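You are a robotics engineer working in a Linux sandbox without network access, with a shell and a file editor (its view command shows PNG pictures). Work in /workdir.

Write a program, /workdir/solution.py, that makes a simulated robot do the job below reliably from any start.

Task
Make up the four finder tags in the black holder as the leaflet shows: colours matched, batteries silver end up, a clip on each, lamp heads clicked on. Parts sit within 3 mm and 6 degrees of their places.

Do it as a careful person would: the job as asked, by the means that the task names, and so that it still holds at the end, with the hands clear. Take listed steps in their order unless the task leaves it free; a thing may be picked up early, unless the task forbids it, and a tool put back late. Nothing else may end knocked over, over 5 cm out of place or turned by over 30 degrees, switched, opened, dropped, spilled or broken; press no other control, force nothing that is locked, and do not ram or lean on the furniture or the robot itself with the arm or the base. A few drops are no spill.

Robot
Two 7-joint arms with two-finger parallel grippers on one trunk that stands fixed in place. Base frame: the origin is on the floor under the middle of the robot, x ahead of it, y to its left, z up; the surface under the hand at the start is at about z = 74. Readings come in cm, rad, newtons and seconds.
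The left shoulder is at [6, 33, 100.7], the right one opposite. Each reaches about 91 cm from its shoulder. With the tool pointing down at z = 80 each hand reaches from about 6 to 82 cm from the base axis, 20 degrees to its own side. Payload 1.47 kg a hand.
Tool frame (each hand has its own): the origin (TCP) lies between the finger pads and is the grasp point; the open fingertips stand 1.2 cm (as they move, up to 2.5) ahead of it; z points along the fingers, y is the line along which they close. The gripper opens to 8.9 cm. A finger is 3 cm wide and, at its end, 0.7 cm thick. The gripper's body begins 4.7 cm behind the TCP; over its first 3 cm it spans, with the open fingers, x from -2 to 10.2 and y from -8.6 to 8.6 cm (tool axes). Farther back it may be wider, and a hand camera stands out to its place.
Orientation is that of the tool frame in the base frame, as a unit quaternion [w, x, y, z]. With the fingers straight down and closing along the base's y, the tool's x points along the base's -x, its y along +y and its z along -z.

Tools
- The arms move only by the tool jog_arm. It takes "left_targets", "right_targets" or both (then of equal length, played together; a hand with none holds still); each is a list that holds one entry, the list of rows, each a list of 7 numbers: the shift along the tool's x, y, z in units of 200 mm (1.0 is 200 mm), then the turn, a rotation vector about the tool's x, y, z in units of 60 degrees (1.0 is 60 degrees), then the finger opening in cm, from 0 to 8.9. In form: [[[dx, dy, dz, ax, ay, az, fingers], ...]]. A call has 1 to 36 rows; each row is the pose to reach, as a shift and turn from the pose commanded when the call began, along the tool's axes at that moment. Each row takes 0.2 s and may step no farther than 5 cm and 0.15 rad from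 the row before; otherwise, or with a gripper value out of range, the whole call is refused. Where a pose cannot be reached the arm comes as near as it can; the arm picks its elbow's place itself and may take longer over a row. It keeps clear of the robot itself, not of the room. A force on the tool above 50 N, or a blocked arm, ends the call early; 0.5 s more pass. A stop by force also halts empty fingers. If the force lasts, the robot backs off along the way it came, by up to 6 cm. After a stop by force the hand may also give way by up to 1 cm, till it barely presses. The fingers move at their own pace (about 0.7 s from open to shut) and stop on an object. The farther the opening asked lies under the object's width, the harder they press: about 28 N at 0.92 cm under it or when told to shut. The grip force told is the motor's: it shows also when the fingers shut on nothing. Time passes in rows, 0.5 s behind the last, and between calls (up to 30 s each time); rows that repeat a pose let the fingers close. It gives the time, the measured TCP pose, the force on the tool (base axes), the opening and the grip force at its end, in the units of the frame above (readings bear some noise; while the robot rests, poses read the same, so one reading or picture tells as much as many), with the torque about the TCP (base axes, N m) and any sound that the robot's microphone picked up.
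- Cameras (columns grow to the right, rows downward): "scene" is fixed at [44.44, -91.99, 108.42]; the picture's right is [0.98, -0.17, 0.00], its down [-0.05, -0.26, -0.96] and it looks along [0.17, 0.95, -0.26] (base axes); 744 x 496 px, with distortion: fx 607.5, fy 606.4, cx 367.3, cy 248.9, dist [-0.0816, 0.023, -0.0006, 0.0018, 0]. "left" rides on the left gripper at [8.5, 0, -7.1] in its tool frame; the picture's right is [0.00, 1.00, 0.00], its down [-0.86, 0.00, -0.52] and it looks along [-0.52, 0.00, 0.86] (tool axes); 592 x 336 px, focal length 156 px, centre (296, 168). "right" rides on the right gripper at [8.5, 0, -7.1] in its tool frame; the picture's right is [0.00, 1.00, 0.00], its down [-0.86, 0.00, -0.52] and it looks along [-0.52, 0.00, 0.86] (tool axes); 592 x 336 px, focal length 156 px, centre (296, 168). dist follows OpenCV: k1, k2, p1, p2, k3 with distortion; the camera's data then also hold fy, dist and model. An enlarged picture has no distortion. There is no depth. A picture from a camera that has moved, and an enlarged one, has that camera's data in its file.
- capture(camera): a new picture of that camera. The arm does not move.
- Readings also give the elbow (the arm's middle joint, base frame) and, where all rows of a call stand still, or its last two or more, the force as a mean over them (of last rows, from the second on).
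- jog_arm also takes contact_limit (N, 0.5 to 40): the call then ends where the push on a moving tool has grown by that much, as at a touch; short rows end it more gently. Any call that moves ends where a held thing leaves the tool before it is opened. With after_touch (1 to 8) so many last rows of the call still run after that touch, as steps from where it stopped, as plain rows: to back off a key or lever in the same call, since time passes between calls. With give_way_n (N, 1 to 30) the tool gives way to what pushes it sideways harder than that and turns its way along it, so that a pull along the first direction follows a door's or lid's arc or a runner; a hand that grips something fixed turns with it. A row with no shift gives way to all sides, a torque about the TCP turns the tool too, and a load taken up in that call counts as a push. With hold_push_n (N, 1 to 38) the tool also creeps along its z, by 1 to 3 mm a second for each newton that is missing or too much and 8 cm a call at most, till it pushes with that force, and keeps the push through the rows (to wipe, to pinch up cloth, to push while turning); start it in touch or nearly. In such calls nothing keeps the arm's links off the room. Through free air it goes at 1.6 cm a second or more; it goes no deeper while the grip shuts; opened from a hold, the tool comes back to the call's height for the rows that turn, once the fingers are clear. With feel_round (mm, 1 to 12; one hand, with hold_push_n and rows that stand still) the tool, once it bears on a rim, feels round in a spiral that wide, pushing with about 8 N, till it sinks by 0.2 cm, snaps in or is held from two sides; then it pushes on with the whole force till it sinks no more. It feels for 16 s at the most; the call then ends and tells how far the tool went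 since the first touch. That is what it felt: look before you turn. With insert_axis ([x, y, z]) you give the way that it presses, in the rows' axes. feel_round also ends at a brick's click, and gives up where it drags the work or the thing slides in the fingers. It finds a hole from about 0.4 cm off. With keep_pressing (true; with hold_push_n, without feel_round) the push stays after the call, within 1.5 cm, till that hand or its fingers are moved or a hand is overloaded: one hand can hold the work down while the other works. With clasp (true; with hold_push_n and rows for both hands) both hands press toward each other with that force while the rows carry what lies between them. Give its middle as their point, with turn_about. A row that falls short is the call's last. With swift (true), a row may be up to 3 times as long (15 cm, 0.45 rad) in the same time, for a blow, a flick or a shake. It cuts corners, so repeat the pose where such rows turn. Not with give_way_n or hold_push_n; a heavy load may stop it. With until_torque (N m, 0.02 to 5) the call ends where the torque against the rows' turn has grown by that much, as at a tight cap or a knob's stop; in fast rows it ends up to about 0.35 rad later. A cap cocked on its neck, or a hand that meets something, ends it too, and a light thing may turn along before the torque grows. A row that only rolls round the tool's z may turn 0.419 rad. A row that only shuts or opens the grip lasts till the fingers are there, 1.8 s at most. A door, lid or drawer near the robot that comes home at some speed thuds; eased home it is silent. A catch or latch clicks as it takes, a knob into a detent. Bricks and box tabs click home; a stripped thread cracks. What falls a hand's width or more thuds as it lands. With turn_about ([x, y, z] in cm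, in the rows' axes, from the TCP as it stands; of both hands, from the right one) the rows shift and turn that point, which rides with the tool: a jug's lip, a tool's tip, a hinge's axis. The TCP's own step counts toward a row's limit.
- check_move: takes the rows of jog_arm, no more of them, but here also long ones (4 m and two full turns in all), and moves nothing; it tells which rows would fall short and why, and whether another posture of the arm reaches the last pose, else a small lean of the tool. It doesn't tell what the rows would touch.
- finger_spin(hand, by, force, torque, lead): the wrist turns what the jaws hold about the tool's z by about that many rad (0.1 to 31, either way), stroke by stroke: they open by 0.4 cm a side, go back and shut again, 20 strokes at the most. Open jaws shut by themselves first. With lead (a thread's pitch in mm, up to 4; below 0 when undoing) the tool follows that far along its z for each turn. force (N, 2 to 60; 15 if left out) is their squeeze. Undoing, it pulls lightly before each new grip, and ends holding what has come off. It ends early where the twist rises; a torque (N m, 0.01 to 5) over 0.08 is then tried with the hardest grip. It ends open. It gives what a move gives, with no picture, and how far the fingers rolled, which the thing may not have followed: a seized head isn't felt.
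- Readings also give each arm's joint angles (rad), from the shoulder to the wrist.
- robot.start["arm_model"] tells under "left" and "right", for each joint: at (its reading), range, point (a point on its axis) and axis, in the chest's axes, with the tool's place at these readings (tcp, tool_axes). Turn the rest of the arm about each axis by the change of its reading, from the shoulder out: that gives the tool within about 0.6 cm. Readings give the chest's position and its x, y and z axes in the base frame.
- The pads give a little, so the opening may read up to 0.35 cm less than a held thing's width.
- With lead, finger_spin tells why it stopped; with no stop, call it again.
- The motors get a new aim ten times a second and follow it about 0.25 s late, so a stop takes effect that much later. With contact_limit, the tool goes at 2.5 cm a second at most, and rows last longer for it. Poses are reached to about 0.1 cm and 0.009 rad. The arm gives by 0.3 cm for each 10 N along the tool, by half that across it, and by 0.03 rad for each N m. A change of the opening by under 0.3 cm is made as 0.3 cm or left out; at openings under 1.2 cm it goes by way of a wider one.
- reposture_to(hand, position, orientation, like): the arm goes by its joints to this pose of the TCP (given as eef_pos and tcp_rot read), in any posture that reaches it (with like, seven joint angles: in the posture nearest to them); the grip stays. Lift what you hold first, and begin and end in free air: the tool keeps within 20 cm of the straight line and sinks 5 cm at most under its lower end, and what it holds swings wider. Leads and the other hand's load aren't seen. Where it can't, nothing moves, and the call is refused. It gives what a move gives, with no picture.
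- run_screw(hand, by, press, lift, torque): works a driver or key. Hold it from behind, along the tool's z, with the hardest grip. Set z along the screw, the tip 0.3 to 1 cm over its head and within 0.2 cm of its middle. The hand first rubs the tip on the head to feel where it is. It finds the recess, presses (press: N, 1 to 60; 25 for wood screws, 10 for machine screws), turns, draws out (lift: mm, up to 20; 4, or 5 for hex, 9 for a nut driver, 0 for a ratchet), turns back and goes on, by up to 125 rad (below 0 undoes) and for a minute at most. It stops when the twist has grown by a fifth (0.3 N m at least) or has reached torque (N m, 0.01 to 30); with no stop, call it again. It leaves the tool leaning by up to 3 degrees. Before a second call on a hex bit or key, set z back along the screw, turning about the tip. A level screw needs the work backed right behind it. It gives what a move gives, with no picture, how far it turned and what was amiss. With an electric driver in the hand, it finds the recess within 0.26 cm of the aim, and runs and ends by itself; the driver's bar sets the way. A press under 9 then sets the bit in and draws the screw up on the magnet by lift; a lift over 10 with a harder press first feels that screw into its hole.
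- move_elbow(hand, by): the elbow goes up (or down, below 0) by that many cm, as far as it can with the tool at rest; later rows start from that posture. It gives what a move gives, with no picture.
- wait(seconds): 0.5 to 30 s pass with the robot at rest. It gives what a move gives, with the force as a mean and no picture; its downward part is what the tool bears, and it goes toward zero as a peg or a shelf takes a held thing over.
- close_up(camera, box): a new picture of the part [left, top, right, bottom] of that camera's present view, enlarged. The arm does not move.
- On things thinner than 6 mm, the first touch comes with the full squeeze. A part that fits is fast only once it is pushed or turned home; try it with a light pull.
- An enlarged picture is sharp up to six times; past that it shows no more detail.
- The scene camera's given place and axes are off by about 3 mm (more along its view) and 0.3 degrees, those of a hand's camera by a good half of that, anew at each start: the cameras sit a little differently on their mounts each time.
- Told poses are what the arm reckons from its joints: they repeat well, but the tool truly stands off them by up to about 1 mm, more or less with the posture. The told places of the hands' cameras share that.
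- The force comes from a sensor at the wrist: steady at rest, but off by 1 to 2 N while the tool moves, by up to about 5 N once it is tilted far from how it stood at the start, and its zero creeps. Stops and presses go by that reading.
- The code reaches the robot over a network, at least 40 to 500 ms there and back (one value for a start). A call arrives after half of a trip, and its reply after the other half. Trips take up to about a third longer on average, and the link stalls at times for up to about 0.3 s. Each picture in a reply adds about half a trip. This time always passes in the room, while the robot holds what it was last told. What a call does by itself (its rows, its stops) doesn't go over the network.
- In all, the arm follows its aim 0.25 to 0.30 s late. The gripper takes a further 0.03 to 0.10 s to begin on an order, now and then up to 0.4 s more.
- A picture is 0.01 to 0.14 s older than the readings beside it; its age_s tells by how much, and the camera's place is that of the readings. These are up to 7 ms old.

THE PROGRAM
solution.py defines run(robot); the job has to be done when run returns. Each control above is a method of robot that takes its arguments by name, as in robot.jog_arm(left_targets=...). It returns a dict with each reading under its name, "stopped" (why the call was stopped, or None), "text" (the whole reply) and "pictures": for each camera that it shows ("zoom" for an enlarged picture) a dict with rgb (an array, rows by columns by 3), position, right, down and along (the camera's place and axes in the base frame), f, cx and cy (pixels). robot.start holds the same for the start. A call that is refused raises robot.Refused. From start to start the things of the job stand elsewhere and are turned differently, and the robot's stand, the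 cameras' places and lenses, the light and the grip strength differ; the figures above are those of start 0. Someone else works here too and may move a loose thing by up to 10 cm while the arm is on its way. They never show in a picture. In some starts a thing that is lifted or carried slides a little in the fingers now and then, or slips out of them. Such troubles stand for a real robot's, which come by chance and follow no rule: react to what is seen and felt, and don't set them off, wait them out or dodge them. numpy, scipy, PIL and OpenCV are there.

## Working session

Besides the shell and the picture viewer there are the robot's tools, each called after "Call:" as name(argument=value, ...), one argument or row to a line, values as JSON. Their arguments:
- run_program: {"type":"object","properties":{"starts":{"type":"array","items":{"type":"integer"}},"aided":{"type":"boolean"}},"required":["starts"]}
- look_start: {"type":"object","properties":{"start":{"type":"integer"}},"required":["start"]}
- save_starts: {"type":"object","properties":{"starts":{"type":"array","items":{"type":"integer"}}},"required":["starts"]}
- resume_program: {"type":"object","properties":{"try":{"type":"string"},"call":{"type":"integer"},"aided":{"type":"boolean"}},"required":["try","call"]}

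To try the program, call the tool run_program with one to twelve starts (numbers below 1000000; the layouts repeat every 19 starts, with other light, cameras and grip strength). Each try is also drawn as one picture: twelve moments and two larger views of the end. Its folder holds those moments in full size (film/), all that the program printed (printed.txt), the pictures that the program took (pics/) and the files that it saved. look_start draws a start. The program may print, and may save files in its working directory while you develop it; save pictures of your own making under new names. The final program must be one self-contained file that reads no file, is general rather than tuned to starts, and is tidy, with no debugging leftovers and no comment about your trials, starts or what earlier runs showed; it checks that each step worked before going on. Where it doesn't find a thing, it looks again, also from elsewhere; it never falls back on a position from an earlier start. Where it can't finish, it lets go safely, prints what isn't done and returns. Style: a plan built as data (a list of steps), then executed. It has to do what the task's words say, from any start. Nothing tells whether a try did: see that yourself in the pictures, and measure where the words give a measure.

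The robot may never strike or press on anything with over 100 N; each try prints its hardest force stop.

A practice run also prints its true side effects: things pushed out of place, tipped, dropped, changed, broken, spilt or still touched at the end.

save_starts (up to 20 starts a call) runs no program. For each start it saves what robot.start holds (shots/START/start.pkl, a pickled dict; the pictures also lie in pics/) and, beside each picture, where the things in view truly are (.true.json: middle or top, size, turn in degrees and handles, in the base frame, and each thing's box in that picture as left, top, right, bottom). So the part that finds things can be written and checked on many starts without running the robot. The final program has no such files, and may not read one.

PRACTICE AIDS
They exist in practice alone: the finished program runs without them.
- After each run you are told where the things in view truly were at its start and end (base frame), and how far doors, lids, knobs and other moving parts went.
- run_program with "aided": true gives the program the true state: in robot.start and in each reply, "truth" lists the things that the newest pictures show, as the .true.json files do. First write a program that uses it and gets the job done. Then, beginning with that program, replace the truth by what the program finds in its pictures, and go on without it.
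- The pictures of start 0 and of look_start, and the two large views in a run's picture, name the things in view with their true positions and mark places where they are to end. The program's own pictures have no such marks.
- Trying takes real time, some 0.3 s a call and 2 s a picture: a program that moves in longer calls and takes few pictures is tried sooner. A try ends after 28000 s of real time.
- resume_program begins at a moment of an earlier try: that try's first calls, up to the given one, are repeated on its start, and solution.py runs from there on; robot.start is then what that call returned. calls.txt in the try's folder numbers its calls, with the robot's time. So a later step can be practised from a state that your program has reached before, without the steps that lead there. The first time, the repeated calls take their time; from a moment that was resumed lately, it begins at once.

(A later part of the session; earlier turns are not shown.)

```bash
cd /workdir; cat src/e_arm.py src/f_planner.py
```

```text
# ---------------------------------------------------------------- the arms

class Trouble(Exception):
    """A step did not go as planned."""


class FellShort(Trouble):
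    """An arm did not reach a pose from the posture that it was in."""


class Chain:
    """An arm's joints, to foresee its posture at a tool pose."""

    def __init__(self, start, side):
        model = start["arm_model"][side]
        chest = pose(start["chest position"], np.transpose(start["chest axes"]))
        self.zero = np.array(model["at"])
        self.points = apply(chest, model["point"])
        self.axes = unit(np.array(model["axis"]) @ chest[:3, :3].T)
        self.tool = chest @ pose(model["tcp"], Rotation.from_matrix(np.transpose(model["tool_axes"])).as_matrix())

    def forward(self, joints):
        """Tool poses, and points and axes of the joints, for rows of joint angles."""
        moved = np.tile(np.eye(4), (len(joints), 1, 1))
        points, axes = [], []
        for point, axis, angles in zip(self.points, self.axes, (joints - self.zero).T):
            points.append(moved[:, :3, :3] @ point + moved[:, :3, 3])
            axes.append(moved[:, :3, :3] @ axis)
            moved[:, :3, :3] = moved[:, :3, :3] @ Rotation.from_rotvec(np.outer(angles, axis)).as_matrix()
            moved[:, :3, 3] = points[-1] - moved[:, :3, :3] @ point
        return moved @ self.tool, np.stack(points, axis=1), np.stack(axes, axis=1)

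    def solve(self, targets):
        """Elbow-up joint angles for tool poses, and how awkward each posture is (inf: out of reach)."""
        wrists = targets[:, :3, 3] - 24 * targets[:, :3, 2] - self.points[0]
        joints = np.tile([0, 0.3, 0, 1.8, 0, 1.3, 0], (len(targets), 1))
        joints[:, 0] = np.arctan2(wrists[:, 1], wrists[:, 0]) * np.sign(self.axes[0, 2])
        freedom = np.array([1, 1, 0.15, 1, 1, 1, 1])
        for k in range(24):
            tools, points, axes = self.forward(joints)
            turns = turn_vector(targets[:, :3, :3] @ tools[:, :3, :3].transpose(0, 2, 1))
            if k < 2:
                joints[:, 6] += np.sum(turns * axes[:, 6], axis=1)
                continue
            error = np.hstack([(targets[:, :3, 3] - tools[:, :3, 3]) / 30, turns])
            rates = np.concatenate([np.cross(axes, tools[:, None, :3, 3] - points) / 30, axes], axis=2)
            rates = rates * freedom[:, None]
            normal = rates.transpose(0, 2, 1) @ rates + 2e-3 * np.eye(6)
            steps = (rates @ np.linalg.solve(normal, error[..., None]))[..., 0] * freedom
            joints += steps / np.maximum(np.abs(steps).max(axis=1, keepdims=True) / 0.3, 1)
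        joints[:, 6] = (joints[:, 6] + np.pi) % (2 * np.pi) - np.pi
        margins = np.column_stack([joints[:, 3] - 0.75, 2.95 - joints[:, 3], 2.75 - np.abs(joints[:, 6]),
                                   joints[:, 5] - 0.15, 2.9 - joints[:, 5], 2.2 - np.abs(joints[:, 4])])
        cost = np.sum(np.clip(1 - margins / 0.4, 0, None) ** 2, axis=1) + 0.05 * joints[:, 6] ** 2
        reached = (np.linalg.norm(error, axis=1) < 0.01) & (margins.min(axis=1) > 0)
        return joints, np.where(reached, cost, np.inf)


class Arm:
    """One arm with its gripper and camera."""

    def __init__(self, robot, side):
        self.robot, self.side = robot, side
        self.chain = Chain(robot.start, side)
        self.width = WIDEST
        self.mount, self.calibrated = MOUNT, False
        self.tint = USUAL_TINT
        self.offset = np.zeros(3)
        self.read(robot.start)
        self.first_view = View(robot.start["pictures"][side], MOUNT, self.opening, self.tint)
        self.offset = apply(inverse(self.tool), self.first_view.tool[:3, 3])
        self.read(robot.start)

    def read(self, reply, sent=None):
        """Take in the readings.  Rows count from the commanded pose, which the tool misses by a hair."""
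        reading = {key[len(self.side) + 1:]: value for key, value in reply.items() if key.startswith(self.side)}
        turned = Rotation.from_quat(np.roll(reading["tcp_rot"], -1)).as_matrix()
        self.tool = pose(reading["eef_pos"], turned) @ pose(self.offset)
        self.aim = self.tool
        if sent is not None and not reply["stopped"] and gap(sent, self.tool)[0] < 0.2:
            self.aim = between(sent, self.tool, 0.3)
        self.joints = np.array(reading["joint angles"])
        self.opening = reading["opening"]
        self.force = np.array(reading.get("mean force", reading["contact_force"]))
        self.torque = np.array(reading["ft_torque"])
        self.stopped, self.text = reply["stopped"], reply["text"]

    def rows(self, poses):
        steps = [inverse(self.aim) @ target for target in poses]
        return [[[*map(float, step[:3, 3] / 20), *map(float, turn_vector(step[:3, :3]) / (60 * DEG)),
                  float(self.width)] for step in steps]]

    def follow(self, poses, **options):
        """Play poses as rows; returns why the arm stopped early, or None."""
        while poses:
            count = next((k for k, target in enumerate(poses[:36]) if gap(self.tool, target)[1] > 2.4), 36)
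            sent, poses = poses[:count], poses[count:]
            self.read(self.robot.jog_arm(**{self.side + "_targets": self.rows(sent)}, **options), sent[-1])
            if self.stopped or (poses and gap(self.tool, sent[-1])[0] > 1):
                return self.stopped or "it fell short"
        return None

    def line(self, waypoints, pace):
        return self.line_from(self.aim, waypoints, pace)

    @staticmethod
    def line_from(start, waypoints, pace):
        """Poses from start through waypoints, at most pace cm apart."""
        stops = [start, *waypoints]
        gaps = np.array([gap(a, b) for a, b in zip(stops, stops[1:])])
        ends = np.cumsum(np.maximum(gaps[:, 0] / pace, gaps[:, 1] / min(0.11, pace / 10)) + 1e-6)
        poses = []
        for way in np.linspace(0, ends[-1], int(ends[-1]) + 2)[1:]:
            k = min(np.searchsorted(ends, way), len(ends) - 1)
            begun = ends[k - 1] if k else 0
            poses.append(between(stops[k], stops[k + 1], (way - begun) / (ends[k] - begun)))
        return poses

    def go(self, *waypoints, pace=3.0, loosely=False):
        """Move through waypoints in free air; loosely means that it may end short of the last."""
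        stopped = self.follow(self.line(waypoints, pace) + [waypoints[-1]])
        distance, angle = gap(self.tool, waypoints[-1])
        if self.stopped:
            raise Trouble(f"the {self.side} arm was stopped: {stopped}")
        if not loosely and (distance > 0.4 or angle > 2 * DEG):
            raise FellShort(f"the {self.side} arm fell short")

    def nudge(self, shift, pace=0.4, **options):
        return self.follow(self.line([shifted(self.aim, shift)], pace), **options)

    def set_fingers(self, width):
        self.width = float(np.clip(width, 0, WIDEST))
        self.follow([self.aim] * 2)

    def reposture(self, target):
        joints = self.chain.solve(target[None])[0][0]
        told = target @ pose(-self.offset)
        self.read(self.robot.reposture_to(
            hand=self.side, position=told[:3, 3].tolist(), like=joints.tolist(),
            orientation=np.roll(Rotation.from_matrix(told[:3, :3]).as_quat(), 1).tolist()))

    def view(self, points=None):
        """A picture: the whole view, or one enlarged as far as it still holds the points."""
        if points is None:
            picture = self.robot.capture(camera=self.side)["pictures"][self.side]
        else:
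            wide = self.first_view
            pixels = wide.project(apply(wide.camera @ inverse(self.tool @ self.mount), points))[0]
            low, high = np.clip(pixels.min(axis=0), 0, wide.size), np.clip(pixels.max(axis=0), 0, wide.size)
            half = wide.size / 2 * np.clip(np.max((high - low) / wide.size), 1 / 6, 0.9)
            middle = np.clip((low + high) / 2, half, wide.size - half)
            box = np.r_[middle - half, middle + half].tolist()
            picture = self.robot.close_up(camera=self.side, box=box)["pictures"]["zoom"]
        view = View(picture, self.mount, self.opening, self.tint)
        keep(view, picture, self)  #dev
        return view

    def calibrate(self):
        """Find how the camera truly sits on the hand, from where it sees the fingertips."""
        views = []
        for width, sides in ((WIDEST, [(-1,), (1,)]), (2.4, [(-1, 1)])):
            self.set_fingers(width)
            for both in sides:
                tips = lattice([-2, 2], np.outer(both, width / 2 + np.array([-0.5, 1.3])).ravel(),
                               tip_reach(width) + np.array([-1.6, 0.4]))
                views.append(self.view(apply(self.tool, tips)))
        found = fit([finger_marks(view.opening) for view in views], views, np.eye(4),
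                    (0.2,) * 3 + (0.003,) * 3, 0.2, None, held=True, pivot=MOUNT[:3, 3])
        note("calibrate", self.side, found.at[:3, 3], turn_vector(found.at[:3, :3]), found.support)  #dev
        if found.support > 0.5:
            self.mount, self.calibrated = inverse(found.at) @ self.mount, True


# ---------------------------------------------------------------- room to move

CELL = 0.1
ROOMS = (0.1, 0.22, 0.4, 0.7)
ROOM_COSTS = np.array([np.inf, 3.0, 1.2, 0.3, 0.0])


class Ground:
    """The table as seen from above: where it is bare, and how high other people's things may stand."""

    def __init__(self, holder):
        self.level = holder.at[2, 3]
        self.corner = holder.at[:3, 3] - (45, 55, 0)
        self.counts, self.charted = (800, 1200), False
        self.top, self.bare = np.zeros((2, *self.counts[::-1]), bool)
        self.clutter = np.zeros(self.counts[::-1], np.float32)

    def cells(self, points):
        index = np.round((points[..., :2] - self.corner[:2]) / CELL).astype(np.int32)
        return np.clip(index[..., 1], 0, self.counts[1] - 1), np.clip(index[..., 0], 0, self.counts[0] - 1)

    def raster(self, things):
        heights = np.zeros_like(self.clutter)
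        for thing in things:
            points = thing.points
            np.maximum.at(heights, self.cells(points), points[:, 2] - self.level)
        return heights

    def chart(self, views, things):
        """Pale clutter may slope up as the leaflet does; any other is taken as a tall box too."""
        seen, bare, pale = (np.zeros_like(self.clutter) for _ in range(3))
        for view in views:
            clear = ~view.blind & ~np.any([view.cover(thing, 1) for thing in things], axis=0)
            for total, image in ((seen, clear), (bare, clear & (view.paints == PAINTS.index("table"))),
                                 (pale, clear & (view.paints == PAINTS.index("grey")))):
                total += view.plan(image.astype(np.float32), self.corner, CELL, self.counts)
        under = cv2.dilate(self.raster(things), disc(0.8, CELL)) > 0
        self.bare = (bare > 0.45 * np.maximum(seen, 1)) | under
        top = cv2.morphologyEx(self.bare.astype(np.uint8), cv2.MORPH_OPEN, disc(1.5, CELL))
        top = cv2.morphologyEx(top, cv2.MORPH_CLOSE, disc(2.0, CELL))
        labels = cv2.connectedComponents(top)[1]
        self.top = top = labels == labels[self.cells(things[0].middle)]
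        self.bare &= top
        boxes = cv2.morphologyEx((~top & (seen > 0.5) & (pale + bare < 0.3 * seen)).astype(np.uint8),
                                 cv2.MORPH_OPEN, disc(1.2, CELL))
        inside = cv2.distanceTransform((~top).astype(np.uint8), cv2.DIST_L2, 5) * CELL
        self.clutter = np.maximum(np.minimum(1.5 * inside, 22), 8.5 * boxes).astype(np.float32)
        self.clutter[:, :np.flatnonzero(top.sum(axis=0) > 200)[0] + 10] = 0
        self.charted = True
        keep_ground(self)  #dev


class Terrain:
    """The heights of all things on the table, widened by several margins."""

    def __init__(self, ground, things):
        self.ground = ground
        heights = ground.raster(things)
        widened = [cv2.dilate(heights, disc(room, CELL)) for room in ROOMS]
        self.layers = [np.where(layer > 0, layer + room, 0.16 + 0.12 * room) for layer, room in zip(widened, ROOMS)]
        self.wide = np.maximum(cv2.dilate(widened[-1], disc(0.8, CELL)), cv2.dilate(ground.clutter, disc(0.5, CELL)))

    def placed(self, tools, points):
        world = points @ tools[:, :3, :3].transpose(0, 2, 1).astype(np.float32) + tools[:, None, :3, 3]
        return self.ground.cells(world), world[..., 2] - self.ground.level

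    def cost(self, tools, points):
        """How cramped it is for points of the tool's frame to come straight down to each tool pose."""
        costs = []
        for k in range(0, len(tools), 100):
            cells, heights = self.placed(tools[k:k + 100], points)
            room = np.sum([np.all(heights > layer[cells], axis=1) for layer in self.layers], axis=0)
            into = np.max(self.ground.clutter[cells] - heights, axis=1)
            costs.append(ROOM_COSTS[room] + np.where(into > 0, 10 + 3 * into, np.clip(into + 1.5, 0, None) ** 2))
        return np.concatenate(costs)

    def lift(self, tools, points, unknown=0):
        """By how much each tool pose must rise to pass well over everything, and over unknown things so high."""
        cells, heights = self.placed(tools, points)
        return np.max(np.maximum(self.wide[cells], unknown) - heights, axis=1) + 1.2


# ---------------------------------------------------------------- grips

Grip = namedtuple("Grip", "part width cost")
Kind = namedtuple("Kind", "name shape grips entry push")
Move = namedtuple("Move", "cost arm part tool grip slack goals")
SLACKS = {0.9: 0.0, 0.45: 1.2}


def grip_at(lean, spin, anchor, across, depth, width):
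    """The part's pose in the tool's frame, when its anchor lies between the pads, depth behind the tips.

    At lean 0 the tool points down the part's axis; a positive lean turns the camera toward its top.
    """
    rotation = turn(EZ * spin) @ frame(-EZ, -EX) @ turn(EY * lean)
    return inverse(pose(anchor - rotation @ (across, 0, tip_reach(width) - depth), rotation))


def bite(part, width, line):
    """How much of a contact line lies well on the pads."""
    points = apply(part, np.linspace(*line, 41))
    behind = tip_reach(width) - points[:, 2]
    on_pads = (np.abs(points[:, 0]) < PAD_HALF_WIDTH - 0.12) & (behind > 0.25) & (behind < PAD_LENGTH)
    return on_pads.mean() * np.linalg.norm(line[1] - line[0])


def lean_cost(lean):
    """Aiming is surest where the camera looks nearly down the part's axis."""
    return float(np.clip(abs(lean - 45 * DEG) / (45 * DEG) - 0.4, 0, 1.5) ** 2)


def round_grips(width, ends, heights, depths, least, enough):
    grips = []
    for lean, height, depth in itertools.product(np.arange(-170, 181, 10) * DEG, heights, depths):
        part = grip_at(lean, 0, height * EZ, 0, depth, width)
        held = bite(part, width, np.outer(ends, EZ))
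        if held >= least:
            grips.append(Grip(part, width, 2 * max(1 - held / enough, 0) + lean_cost(lean)))
    return grips


def clip_grips():
    grips = []
    for spin in np.array([0, 15, 30, 55, 90, 125, 150, 165, 180, -165, -150, -125, -90, -55, -30, -15]) * DEG:
        closing = heading(spin + 90 * DEG)
        extent = CLIP.points @ closing
        width, anchor = np.ptp(extent), RING_HEIGHT / 2 * EZ + closing * (extent.max() + extent.min()) / 2
        askew = {0: 0, 3: 0.2, 5: 0.6, 8: 2.0, 10: 1.0}[round(10 * abs(np.sin(spin)))]
        for lean, (across, depth) in itertools.product(
                np.arange(-168, 181, 15) * DEG, [(0, 0.6), (0, 0.85), (0.7, 0.7), (-0.7, 0.7), (0, 1.1)]):
            part = grip_at(lean, spin, anchor, across, depth, width)
            grips.append(Grip(part, round(width, 2), askew + lean_cost(lean) + abs(depth - 0.85) + abs(across)))
    return grips


def end_grips(length):
    """Grips from end to end, to free a lying part that has no room at its sides."""
    rotation = np.column_stack([-EY, EZ, -EX])
    return [Grip(inverse(pose(length / 2 * EZ - rotation @ (across, 0, tip_reach(length) - 0.7), rotation)), length, 4)
            for across in (-0.7, 0, 0.7)]


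BARRELS = Kind("barrel", BARREL, round_grips(2.18, (0.1, BARREL_SHOULDER), (2.5, 3.3, 4.0, 4.6), (0.4, 0.8, 1.2),
                                             1.2, 2.0), HOLDER_TOP - HOLE_FLOOR, 5)
BATTERIES = Kind("battery", BATTERY, round_grips(1.0, (0, 4.25), (2.2, 3.4, 3.8, 4.2), (0.3, 0.55, 0.8),
                                                 0.6, 1.2), 2.2, 4)
CLIPS = Kind("clip", CLIP, clip_grips(), 2.6, 4)
HEADS = Kind("lamp head", HEAD, round_grips(2.55, (0, 3.39), (1.5, 2.0, 2.5, 3.0), (0.2, 0.45, 0.7, 1.0), 1.3, 2.4)
             + end_grips(HEAD_TOP), BARREL_TOP - BARREL_SHOULDER - RING_HEIGHT, 30)
KINDS = {kind.shape: kind for kind in (BARRELS, BATTERIES, CLIPS, HEADS)}


def spun(shape, at, step=15):
    """The poses that a part of this shape looks the same in."""
    if shape is CLIP:
        return at[None]
    at = pose(at[:3, 3], frame(at[:3, 2], EZ if abs(at[2, 2]) < 0.9 else EX))
    return np.array([at @ pose(rotation=turn(EZ * angle)) for angle in np.arange(0, 360, step) * DEG])


def slant_cost(tools):
    """Tools are best kept near upright, with the fingers closing level."""
    tilt, roll = np.arccos(np.clip(-tools[:, 2, 2], -1, 1)), np.abs(np.arcsin(np.clip(tools[:, 2, 1], -1, 1)))
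    return np.where((tilt < 82 * DEG) & (roll < 32 * DEG), 0.5 * (tilt / (50 * DEG)) ** 3 + (roll / (12 * DEG)) ** 2,
                    np.inf)


def pick_options(part, terrain, arms):
    """The ways to take a part, as moves that have no goals yet; the cheapest first."""
    grips = KINDS[part.shape].grips
    poses = spun(part.shape, part.at)
    tools = (poses[None] @ np.array([inverse(grip.part) for grip in grips])[:, None]).reshape(-1, 4, 4)
    which = np.repeat(np.arange(len(grips)), len(poses))
    slant = slant_cost(tools)
    costs = slant + np.array([grip.cost for grip in grips])[which]
    widths = np.array([grip.width for grip in grips])[which]
    tips = tools[:, 2, 3] + tools[:, 2, 2] * tip_reach(widths) - 1.6 * np.abs(tools[:, 2, 0])
    usable = np.flatnonzero((slant < 4.5) & (tips > terrain.ground.level + 0.17))
    usable = usable[np.argsort(costs[usable])[:900]]
    cramped, slacks = np.full(len(tools), np.inf), np.zeros(len(tools))
    for width, (slack, extra) in itertools.product(set(widths[usable]), SLACKS.items()):
        some = usable[(widths[usable] == width) & (cramped[usable] > extra)]
        if len(some):
            cost = terrain.cost(tools[some], hand_points(round(width + slack, 1))) + extra
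            slacks[some] = np.where(cost < cramped[some], slack, slacks[some])
            cramped[some] = np.minimum(cost, cramped[some])
    usable = usable[np.isfinite(cramped[usable])]
    moves = {}
    for arm, extra in arms.items() if len(usable) else ():
        raised = tools[usable] + pose(5 * EZ) - np.eye(4)
        totals = costs[usable] + cramped[usable] + arm.chain.solve(raised)[1] + extra
        for i, total in sorted(zip(usable, totals), key=lambda item: item[1]):
            if np.isfinite(total):
                moves.setdefault((arm, which[i]), Move(total, arm, part, tools[i], grips[which[i]], slacks[i], None))
    return sorted(moves.values(), key=lambda move: move.cost)


def best_setting(arm, held, width, goals, terrain):
    """Cost and index of the goal pose to which an arm brings a part best, held as it is."""
    tools = goals @ inverse(held)
    costs = slant_cost(tools)
    for stage in (lambda some: arm.chain.solve(some + pose(3 * EZ) - np.eye(4))[1],
                  lambda some: terrain.cost(some, hand_points(round(width + 0.8, 1))),
                  lambda some: 0.3 * terrain.cost(some, hand_points(round(width, 1)))):
        usable = np.isfinite(costs)
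        if usable.any():
            costs[usable] += stage(tools[usable])
    return float(costs.min()), int(costs.argmin())


def best_move(options, goals, terrain, limit=np.inf):
    """The cheapest of the options, counting in what it costs to bring the part to one of the goals."""
    best, barred = None, set()
    for move in options:
        if move.cost >= limit:
            break
        key = move.arm, tuple(np.round(move.grip.part[:3, :3], 2).ravel())
        tools = goals @ inverse(move.grip.part)
        if key in barred or move.cost + slant_cost(tools).min() >= limit:
            continue
        cost = move.cost + best_setting(move.arm, move.grip.part, move.grip.width, goals, terrain)[0]
        if cost < limit:
            best, limit = move._replace(cost=cost, goals=goals), cost
        elif not np.isfinite(cost) and not np.isfinite(move.arm.chain.solve(tools)[1] + slant_cost(tools)).any():
            barred.add(key)
    return best
```

```bash
cd /workdir; cat src/g_bench.py
```

```text
# ---------------------------------------------------------------- knowing the table and moving over it

SURVEY_SPOTS = ((0, 26), (-16, 26), (0, 3), (-16, 3), (-16, -20), (0, -20))
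TALLEST = BARREL_TOP
Load = namedtuple("Load", "part at width")


def box_round(point, radius):
    return point + radius * lattice(*[(-1, 1)] * 3) * 0.8


class Bench:
    """The two arms, and what is known of the things on the table."""

    def __init__(self, robot):
        self.robot = robot
        self.arms = [Arm(robot, side) for side in ("left", "right")]
        self.arm = self.load = self.ground = None
        self.holder, self.rack = Thing("holder", HOLDER), Thing("battery rack", RACK)
        self.fixtures = [self.holder, self.rack, Thing("peg board", PEG_BOARD)]
        self.parts = [Thing(f"{colour} {kind.name}", kind.shape, colour)
                      for kind in (BARRELS, HEADS) for colour in COLOURS]
        self.parts += [Thing(kind.name, kind.shape) for kind in (BATTERIES, CLIPS) for _ in COLOURS]

    def things(self, *without):
        return [thing for thing in self.fixtures + self.parts if thing.at is not None and thing not in without]

    def terrain(self, *without):
        return Terrain(self.ground, self.things(*without))

    def lose(self, part):
        note("lost", part.name)  #dev
        if part.at is not None:
            part.last_seen = part.middle
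        part.at, part.sure, part.tag = None, False, None

    # ---- moving

    def park(self, arm):
        side = 1 if arm.side == "left" else -1
        arm.reposture(pose((25, 55 * side, 102), frame(-EZ)))

    def rise(self):
        """Straight up, till the hand may swing about freely."""
        arm = self.arm
        lift = max(self.terrain().lift(arm.tool[None], self.carried())[0] + 6,
                   self.ground.level + 16 - apply(arm.tool, self.carried())[:, 2].min())
        if lift > 0.5:
            arm.go(shifted(arm.tool, lift * EZ), pace=4.0, loosely=True)

    def use(self, arm):
        """Only one arm is over the table at a time."""
        if arm is not self.arm:
            if self.arm:
                self.rise()
                self.park(self.arm)
            self.arm = arm

    def carried(self):
        """Points on the hand and on what it holds, in the tool's frame."""
        points = hand_points(round(max(self.arm.opening, self.arm.width), 1))
        return np.vstack([points, apply(self.load.at, self.load.part.shape.points)]) if self.load else points

    def route(self, target):
        """Poses that lead to right above the target, at the lowest safe height."""
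        arm, points = self.arm, self.carried()
        joints = arm.chain.solve(np.array([arm.tool, shifted(target, 3 * EZ)]))[0]
        distance, swing = gap(arm.tool, target)[0], np.abs(joints[1] - joints[0])
        shares = np.linspace(0, 1, int(max(distance / 2.5, swing.max() / 0.15)) + 2)
        route = np.array([between(arm.tool, target, share) for share in shares])
        if swing[6] > 1.5:
            swung = arm.chain.forward(joints[0] + np.outer(shares, joints[1] - joints[0]))[0]
            route[1:-1, :3, :3] = swung[1:-1, :3, :3]
        far = np.linalg.norm((target - arm.tool)[:2, 3]) > 12
        heights = route[:, 2, 3] + np.maximum(self.terrain().lift(route, points, TALLEST if far else 0), 0)
        heights = np.max([heights, np.r_[heights[1:], 0], np.r_[0, heights[:-1]]], axis=0)
        route[:, 2, 3] = np.minimum(np.maximum.accumulate(heights), np.maximum.accumulate(heights[::-1])[::-1])
        return route

    def travel(self, target, loosely=False):
        """Up, across and down to the target; a long way with an empty hand is gone by the joints."""
        arm = self.arm
        joints = arm.chain.solve(shifted(target, 3 * EZ)[None])[0][0]
        awkward = abs(arm.joints[2]) > 0.5 or abs(joints[0] - arm.joints[0]) > 0.45 or abs(joints[6]) > 2.2
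        if self.load or not awkward or gap(arm.tool, target)[0] < 3:
            try:
                return arm.go(*self.route(target), target, pace=2.5 if self.load else 4.0)
            except FellShort:
                note("  fell short; swing")  #dev
                pass
        self.swing_over(target)
        return arm.go(*self.route(target), target, pace=2.5 if self.load else 4.0, loosely=loosely)

    def swing_over(self, target):
        """Get into the usual posture, in free air above the target."""
        self.rise()
        lift = max(self.route(target)[:, 2, 3].max() + 5 - target[2, 3],
                   self.ground.level + 16 - apply(target, self.carried())[:, 2].min())
        inward = unit((self.arm.chain.points[0] - target[:3, 3]) * (1, 1, 0))
        above = np.array([shifted(target, lift * EZ + back * inward) for back in range(0, 25, 4)])
        self.arm.reposture(above[np.isfinite(self.arm.chain.solve(above)[1]).argmax()])

    # ---- looking

    def viewpoint(self, point, distance, slants, target=None, unlike=None):
        """An arm and its tool pose for a look at a point, from a direction unlike a given one."""
        lines = [np.sin(slant) * heading(angle) - np.cos(slant) * EZ for slant in np.array(slants) * DEG
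                 for angle in (np.arange(0, 360, 30) * DEG if slant else [0])]
        others = self.things(target)
        tools, costs = [], []
        for line in lines:
            eye = point - distance * line
            cost = 2 * abs(angle_between(line, -EZ) - slants[0] * DEG)
            if target:
                hiders = in_the_way(eye, point, target.shape.radius, others)
                cost += 6 * (1 - unhidden(eye, target.points[::23], hiders).mean())
            if unlike is not None:
                cost += 8 * max(40 * DEG - angle_between(line, unlike), 0)
            for roll, lean in itertools.product(np.arange(-90, 91, 30) * DEG, (8 * DEG, 24 * DEG)):
                rotation = frame(line, heading(roll)) @ turn(EY * lean)
                tools.append(pose(eye - rotation @ MOUNT[:3, 3], rotation))
                costs.append(cost + 0.8 * abs(roll) + 0.5 * lean)
        tools, costs = np.array(tools), np.array(costs)
        points = hand_points(WIDEST)[::3]
        costs += slant_cost(tools) + 20 * np.maximum(self.terrain().lift(tools, points), 0)
        costs += 20 * np.maximum(self.ground.level + 7.5 - tools[:, 2, 3] - 2.5 * tools[:, 2, 2], 0)
        totals = np.array([costs + arm.chain.solve(tools)[1] + 1.5 * (arm is not self.arm) for arm in self.arms])
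        side, best = np.unravel_index(totals.argmin(), totals.shape)
        if totals[side, best] > 25:
            raise Trouble("there is no place to look from")
        return self.arms[side], tools[best]

    def look_from(self, arm, tool):
        self.use(arm)
        self.travel(tool, loosely=True)
        if not arm.calibrated:
            arm.calibrate()
            arm.tint = arm.view().tint_at(apply(self.holder.at, lattice(np.arange(-20, 4, 0.5), range(-20, 21), [0])))

    def look_down(self, point, size):
        """A view of a stretch of the table from high above."""
        self.look_from(*self.viewpoint(point, 30, (0, 12, 24)))
        return self.arm.view(point + lattice([-size[0], size[0]], [-size[1], size[1]], [0]))

    def close_views(self, point, radius, target=None, slants=(25, 12, 38, 0)):
        """Two enlarged views of a place, from different sides."""
        views = []
        for _ in range(2):
            unlike = unit(point - views[0].eye) if views else None
            self.look_from(*self.viewpoint(point, 19.5, slants, target, unlike))
            views.append(self.arm.view(box_round(point, radius)))
        return views

    def inspect(self, part):
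        """Look closely at how a loose part lies; returns whether it is there."""
        spot = part.middle
        views = self.close_views(spot, part.shape.radius + 1.5, part)
        quality, at = pin_down(part, views, spot, self.ground.level, self.things(part))
        note("inspect", part.name, quality, at)  #dev
        if quality > FAIR_FIT:
            part.at, part.sure = at, True
        else:
            self.lose(part)
        return part.at is not None

    def find(self, like, views, low, high):
        """Search a region for the missing parts like this one, and look closely where the views leave a doubt."""
        missing = [part for part in self.parts if part.name == like.name and part.at is None]
        doubtful = []
        for spot in spots_of(like, views, low, high, self.ground, self.things())[:6 + 2 * len(missing)]:
            quality, at = pin_down(like, views, spot, self.ground.level, self.things())
            note("find", like.name, spot, quality)  #dev
            if quality > 0.68:
                missing.pop(0).at = at
            elif quality > 0.35:
                doubtful.append((quality, at))
            if not missing:
                return
        for _, at in sorted(doubtful, key=lambda item: -item[0])[:len(missing) + 2]:
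            if missing:
                missing[0].at = at
                if self.inspect(missing[0]):
                    missing.pop(0)

    def find_holder(self):
        level = START_LEVEL
        low, high = (25, -55, level), (95, 55, level)
        rests = headings(HOLDER, np.eye(4), 5 * DEG)
        views = [arm.first_view for arm in self.arms]
        for arm, y in zip(self.arms[::-1] * 2 + [None], (-5, 10, -30, 35, None)):
            quality, at = search(self.holder, views, rests, low, high, 0.6, (1, 1, 0.3, 0.01, 0.01, 0.5), [])
            note("holder", quality, at)  #dev
            if quality > FAIR_FIT:
                self.holder.at = pose(np.r_[at[:2, 3], level], frame(EZ, at[:3, 0]))
                return
            if arm:
                arm.reposture(pose((45, y, level + 28), frame(-EZ) @ turn(EY * 25 * DEG)))
                views = [arm.view()]
                self.park(arm)
        raise Trouble("the holder is not to be seen")

    def survey(self):
        """Look over the whole table; keep what still lies as known, and search for the rest."""
        spots = apply(self.holder.at, [(x, y, 0) for x, y in SURVEY_SPOTS])
        views, wide = [], []
        for spot, (x, _) in zip(spots, SURVEY_SPOTS):
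            views.append(self.look_down(spot, (14, 25)))
            if x == 0 and not self.ground.charted:
                wide.append(self.arm.view())
        low, high = spots.min(axis=0) - (14, 14, 0), spots.max(axis=0) + (16, 22, 0)
        if not self.ground.charted:
            self.find_fixtures(views, low, high)
            self.ground.chart(views + wide, self.things())
        for part in self.parts:
            if part.at is not None and not part.tag and self.is_gone(part, views):
                self.lose(part)
        self.find_racked_batteries(views)
        for part in {part.name: part for part in self.parts if part.at is None}.values():
            self.find(part, views, low, high)
        if wide:
            self.ground.chart(views + wide, self.things())

    def find_fixtures(self, views, low, high):
        self.holder.at = judge(self.holder, views, self.holder.at, (1, 1, 0.5, 0.001, 0.001, 0.5), 0.4, [])[1]
        self.ground = Ground(self.holder)
        low[2] = high[2] = self.ground.level
        for fixture in self.fixtures[1:]:
            quality, at = search(fixture, views, headings(fixture.shape, np.eye(4), 5 * DEG)[:36], low, high, 0.5,
                                 (1, 1, 0.05, 0.002, 0.002, 0.5), self.things(), tries=3)
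            note(fixture.name, quality, at)  #dev
            fixture.at = at if quality > FAIR_FIT else None

    def find_racked_batteries(self, views):
        for y in ROW_PLACES if self.rack.at is not None else ():
            place = self.rack.at @ pose((0, y, RACK_FLOOR))
            batteries = [part for part in self.parts if part.shape is BATTERY]
            missing = [part for part in batteries if part.at is None]
            if missing and all(part.at is None or gap(part.at, place)[0] > 1 for part in batteries):
                flipped = place @ pose(BATTERY_TOP * EZ, turn(EX * np.pi))
                quality, at = max((judge(missing[0], views, start, (0.1, 0.1, 0.05, 0.04, 0.04, 1), 0.15, self.things())
                                   for start in (place, flipped)), key=lambda item: item[0])
                note("racked", quality, at)  #dev
                missing[0].at = at if quality > 0.4 else None

    def is_gone(self, part, views):
        """Whether the views show something else where a part should be."""
        views = [view for view in views if view.scale(part.middle) > 6]
        paints, count = agreement(part, [part.at] * len(views), views, self.things(part))
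        if count > 12 and paints < 0.3: note("  weak", part.name, paints, count)  #dev
        return count > 12 and paints < (0.1 if part.colour else -0.25)

    def review(self):
        """Check in a wide view that the loose parts round the hand still lie where they did."""
        view = self.arm.view()
        gone = [part for part in self.parts if part.at is not None and not part.tag and self.is_gone(part, [view])]
        for part in gone:
            self.lose(part)
        if gone:
            raise Trouble(f"the {gone[0].name} has been moved")

    def find_lost(self):
        """Look for the parts that have gone, first round where they were and then everywhere."""
        for part in self.parts:
            if part.at is None and part.last_seen is not None:
                spot, part.last_seen = np.r_[part.last_seen[:2], self.ground.level], None
                views = [self.look_down(spot + shift, (15, 22)) for shift in ((-3, -7, 0), (-3, 7, 0))]
                for other in self.parts:
                    if other.at is not None and not other.tag and self.is_gone(other, views):
                        self.lose(other)
                self.find_racked_batteries(views)
                if part.at is None:
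                    self.find(part, views, spot - (15, 20, 0), spot + (15, 20, 0))
                if part.at is None:
                    self.survey()
```

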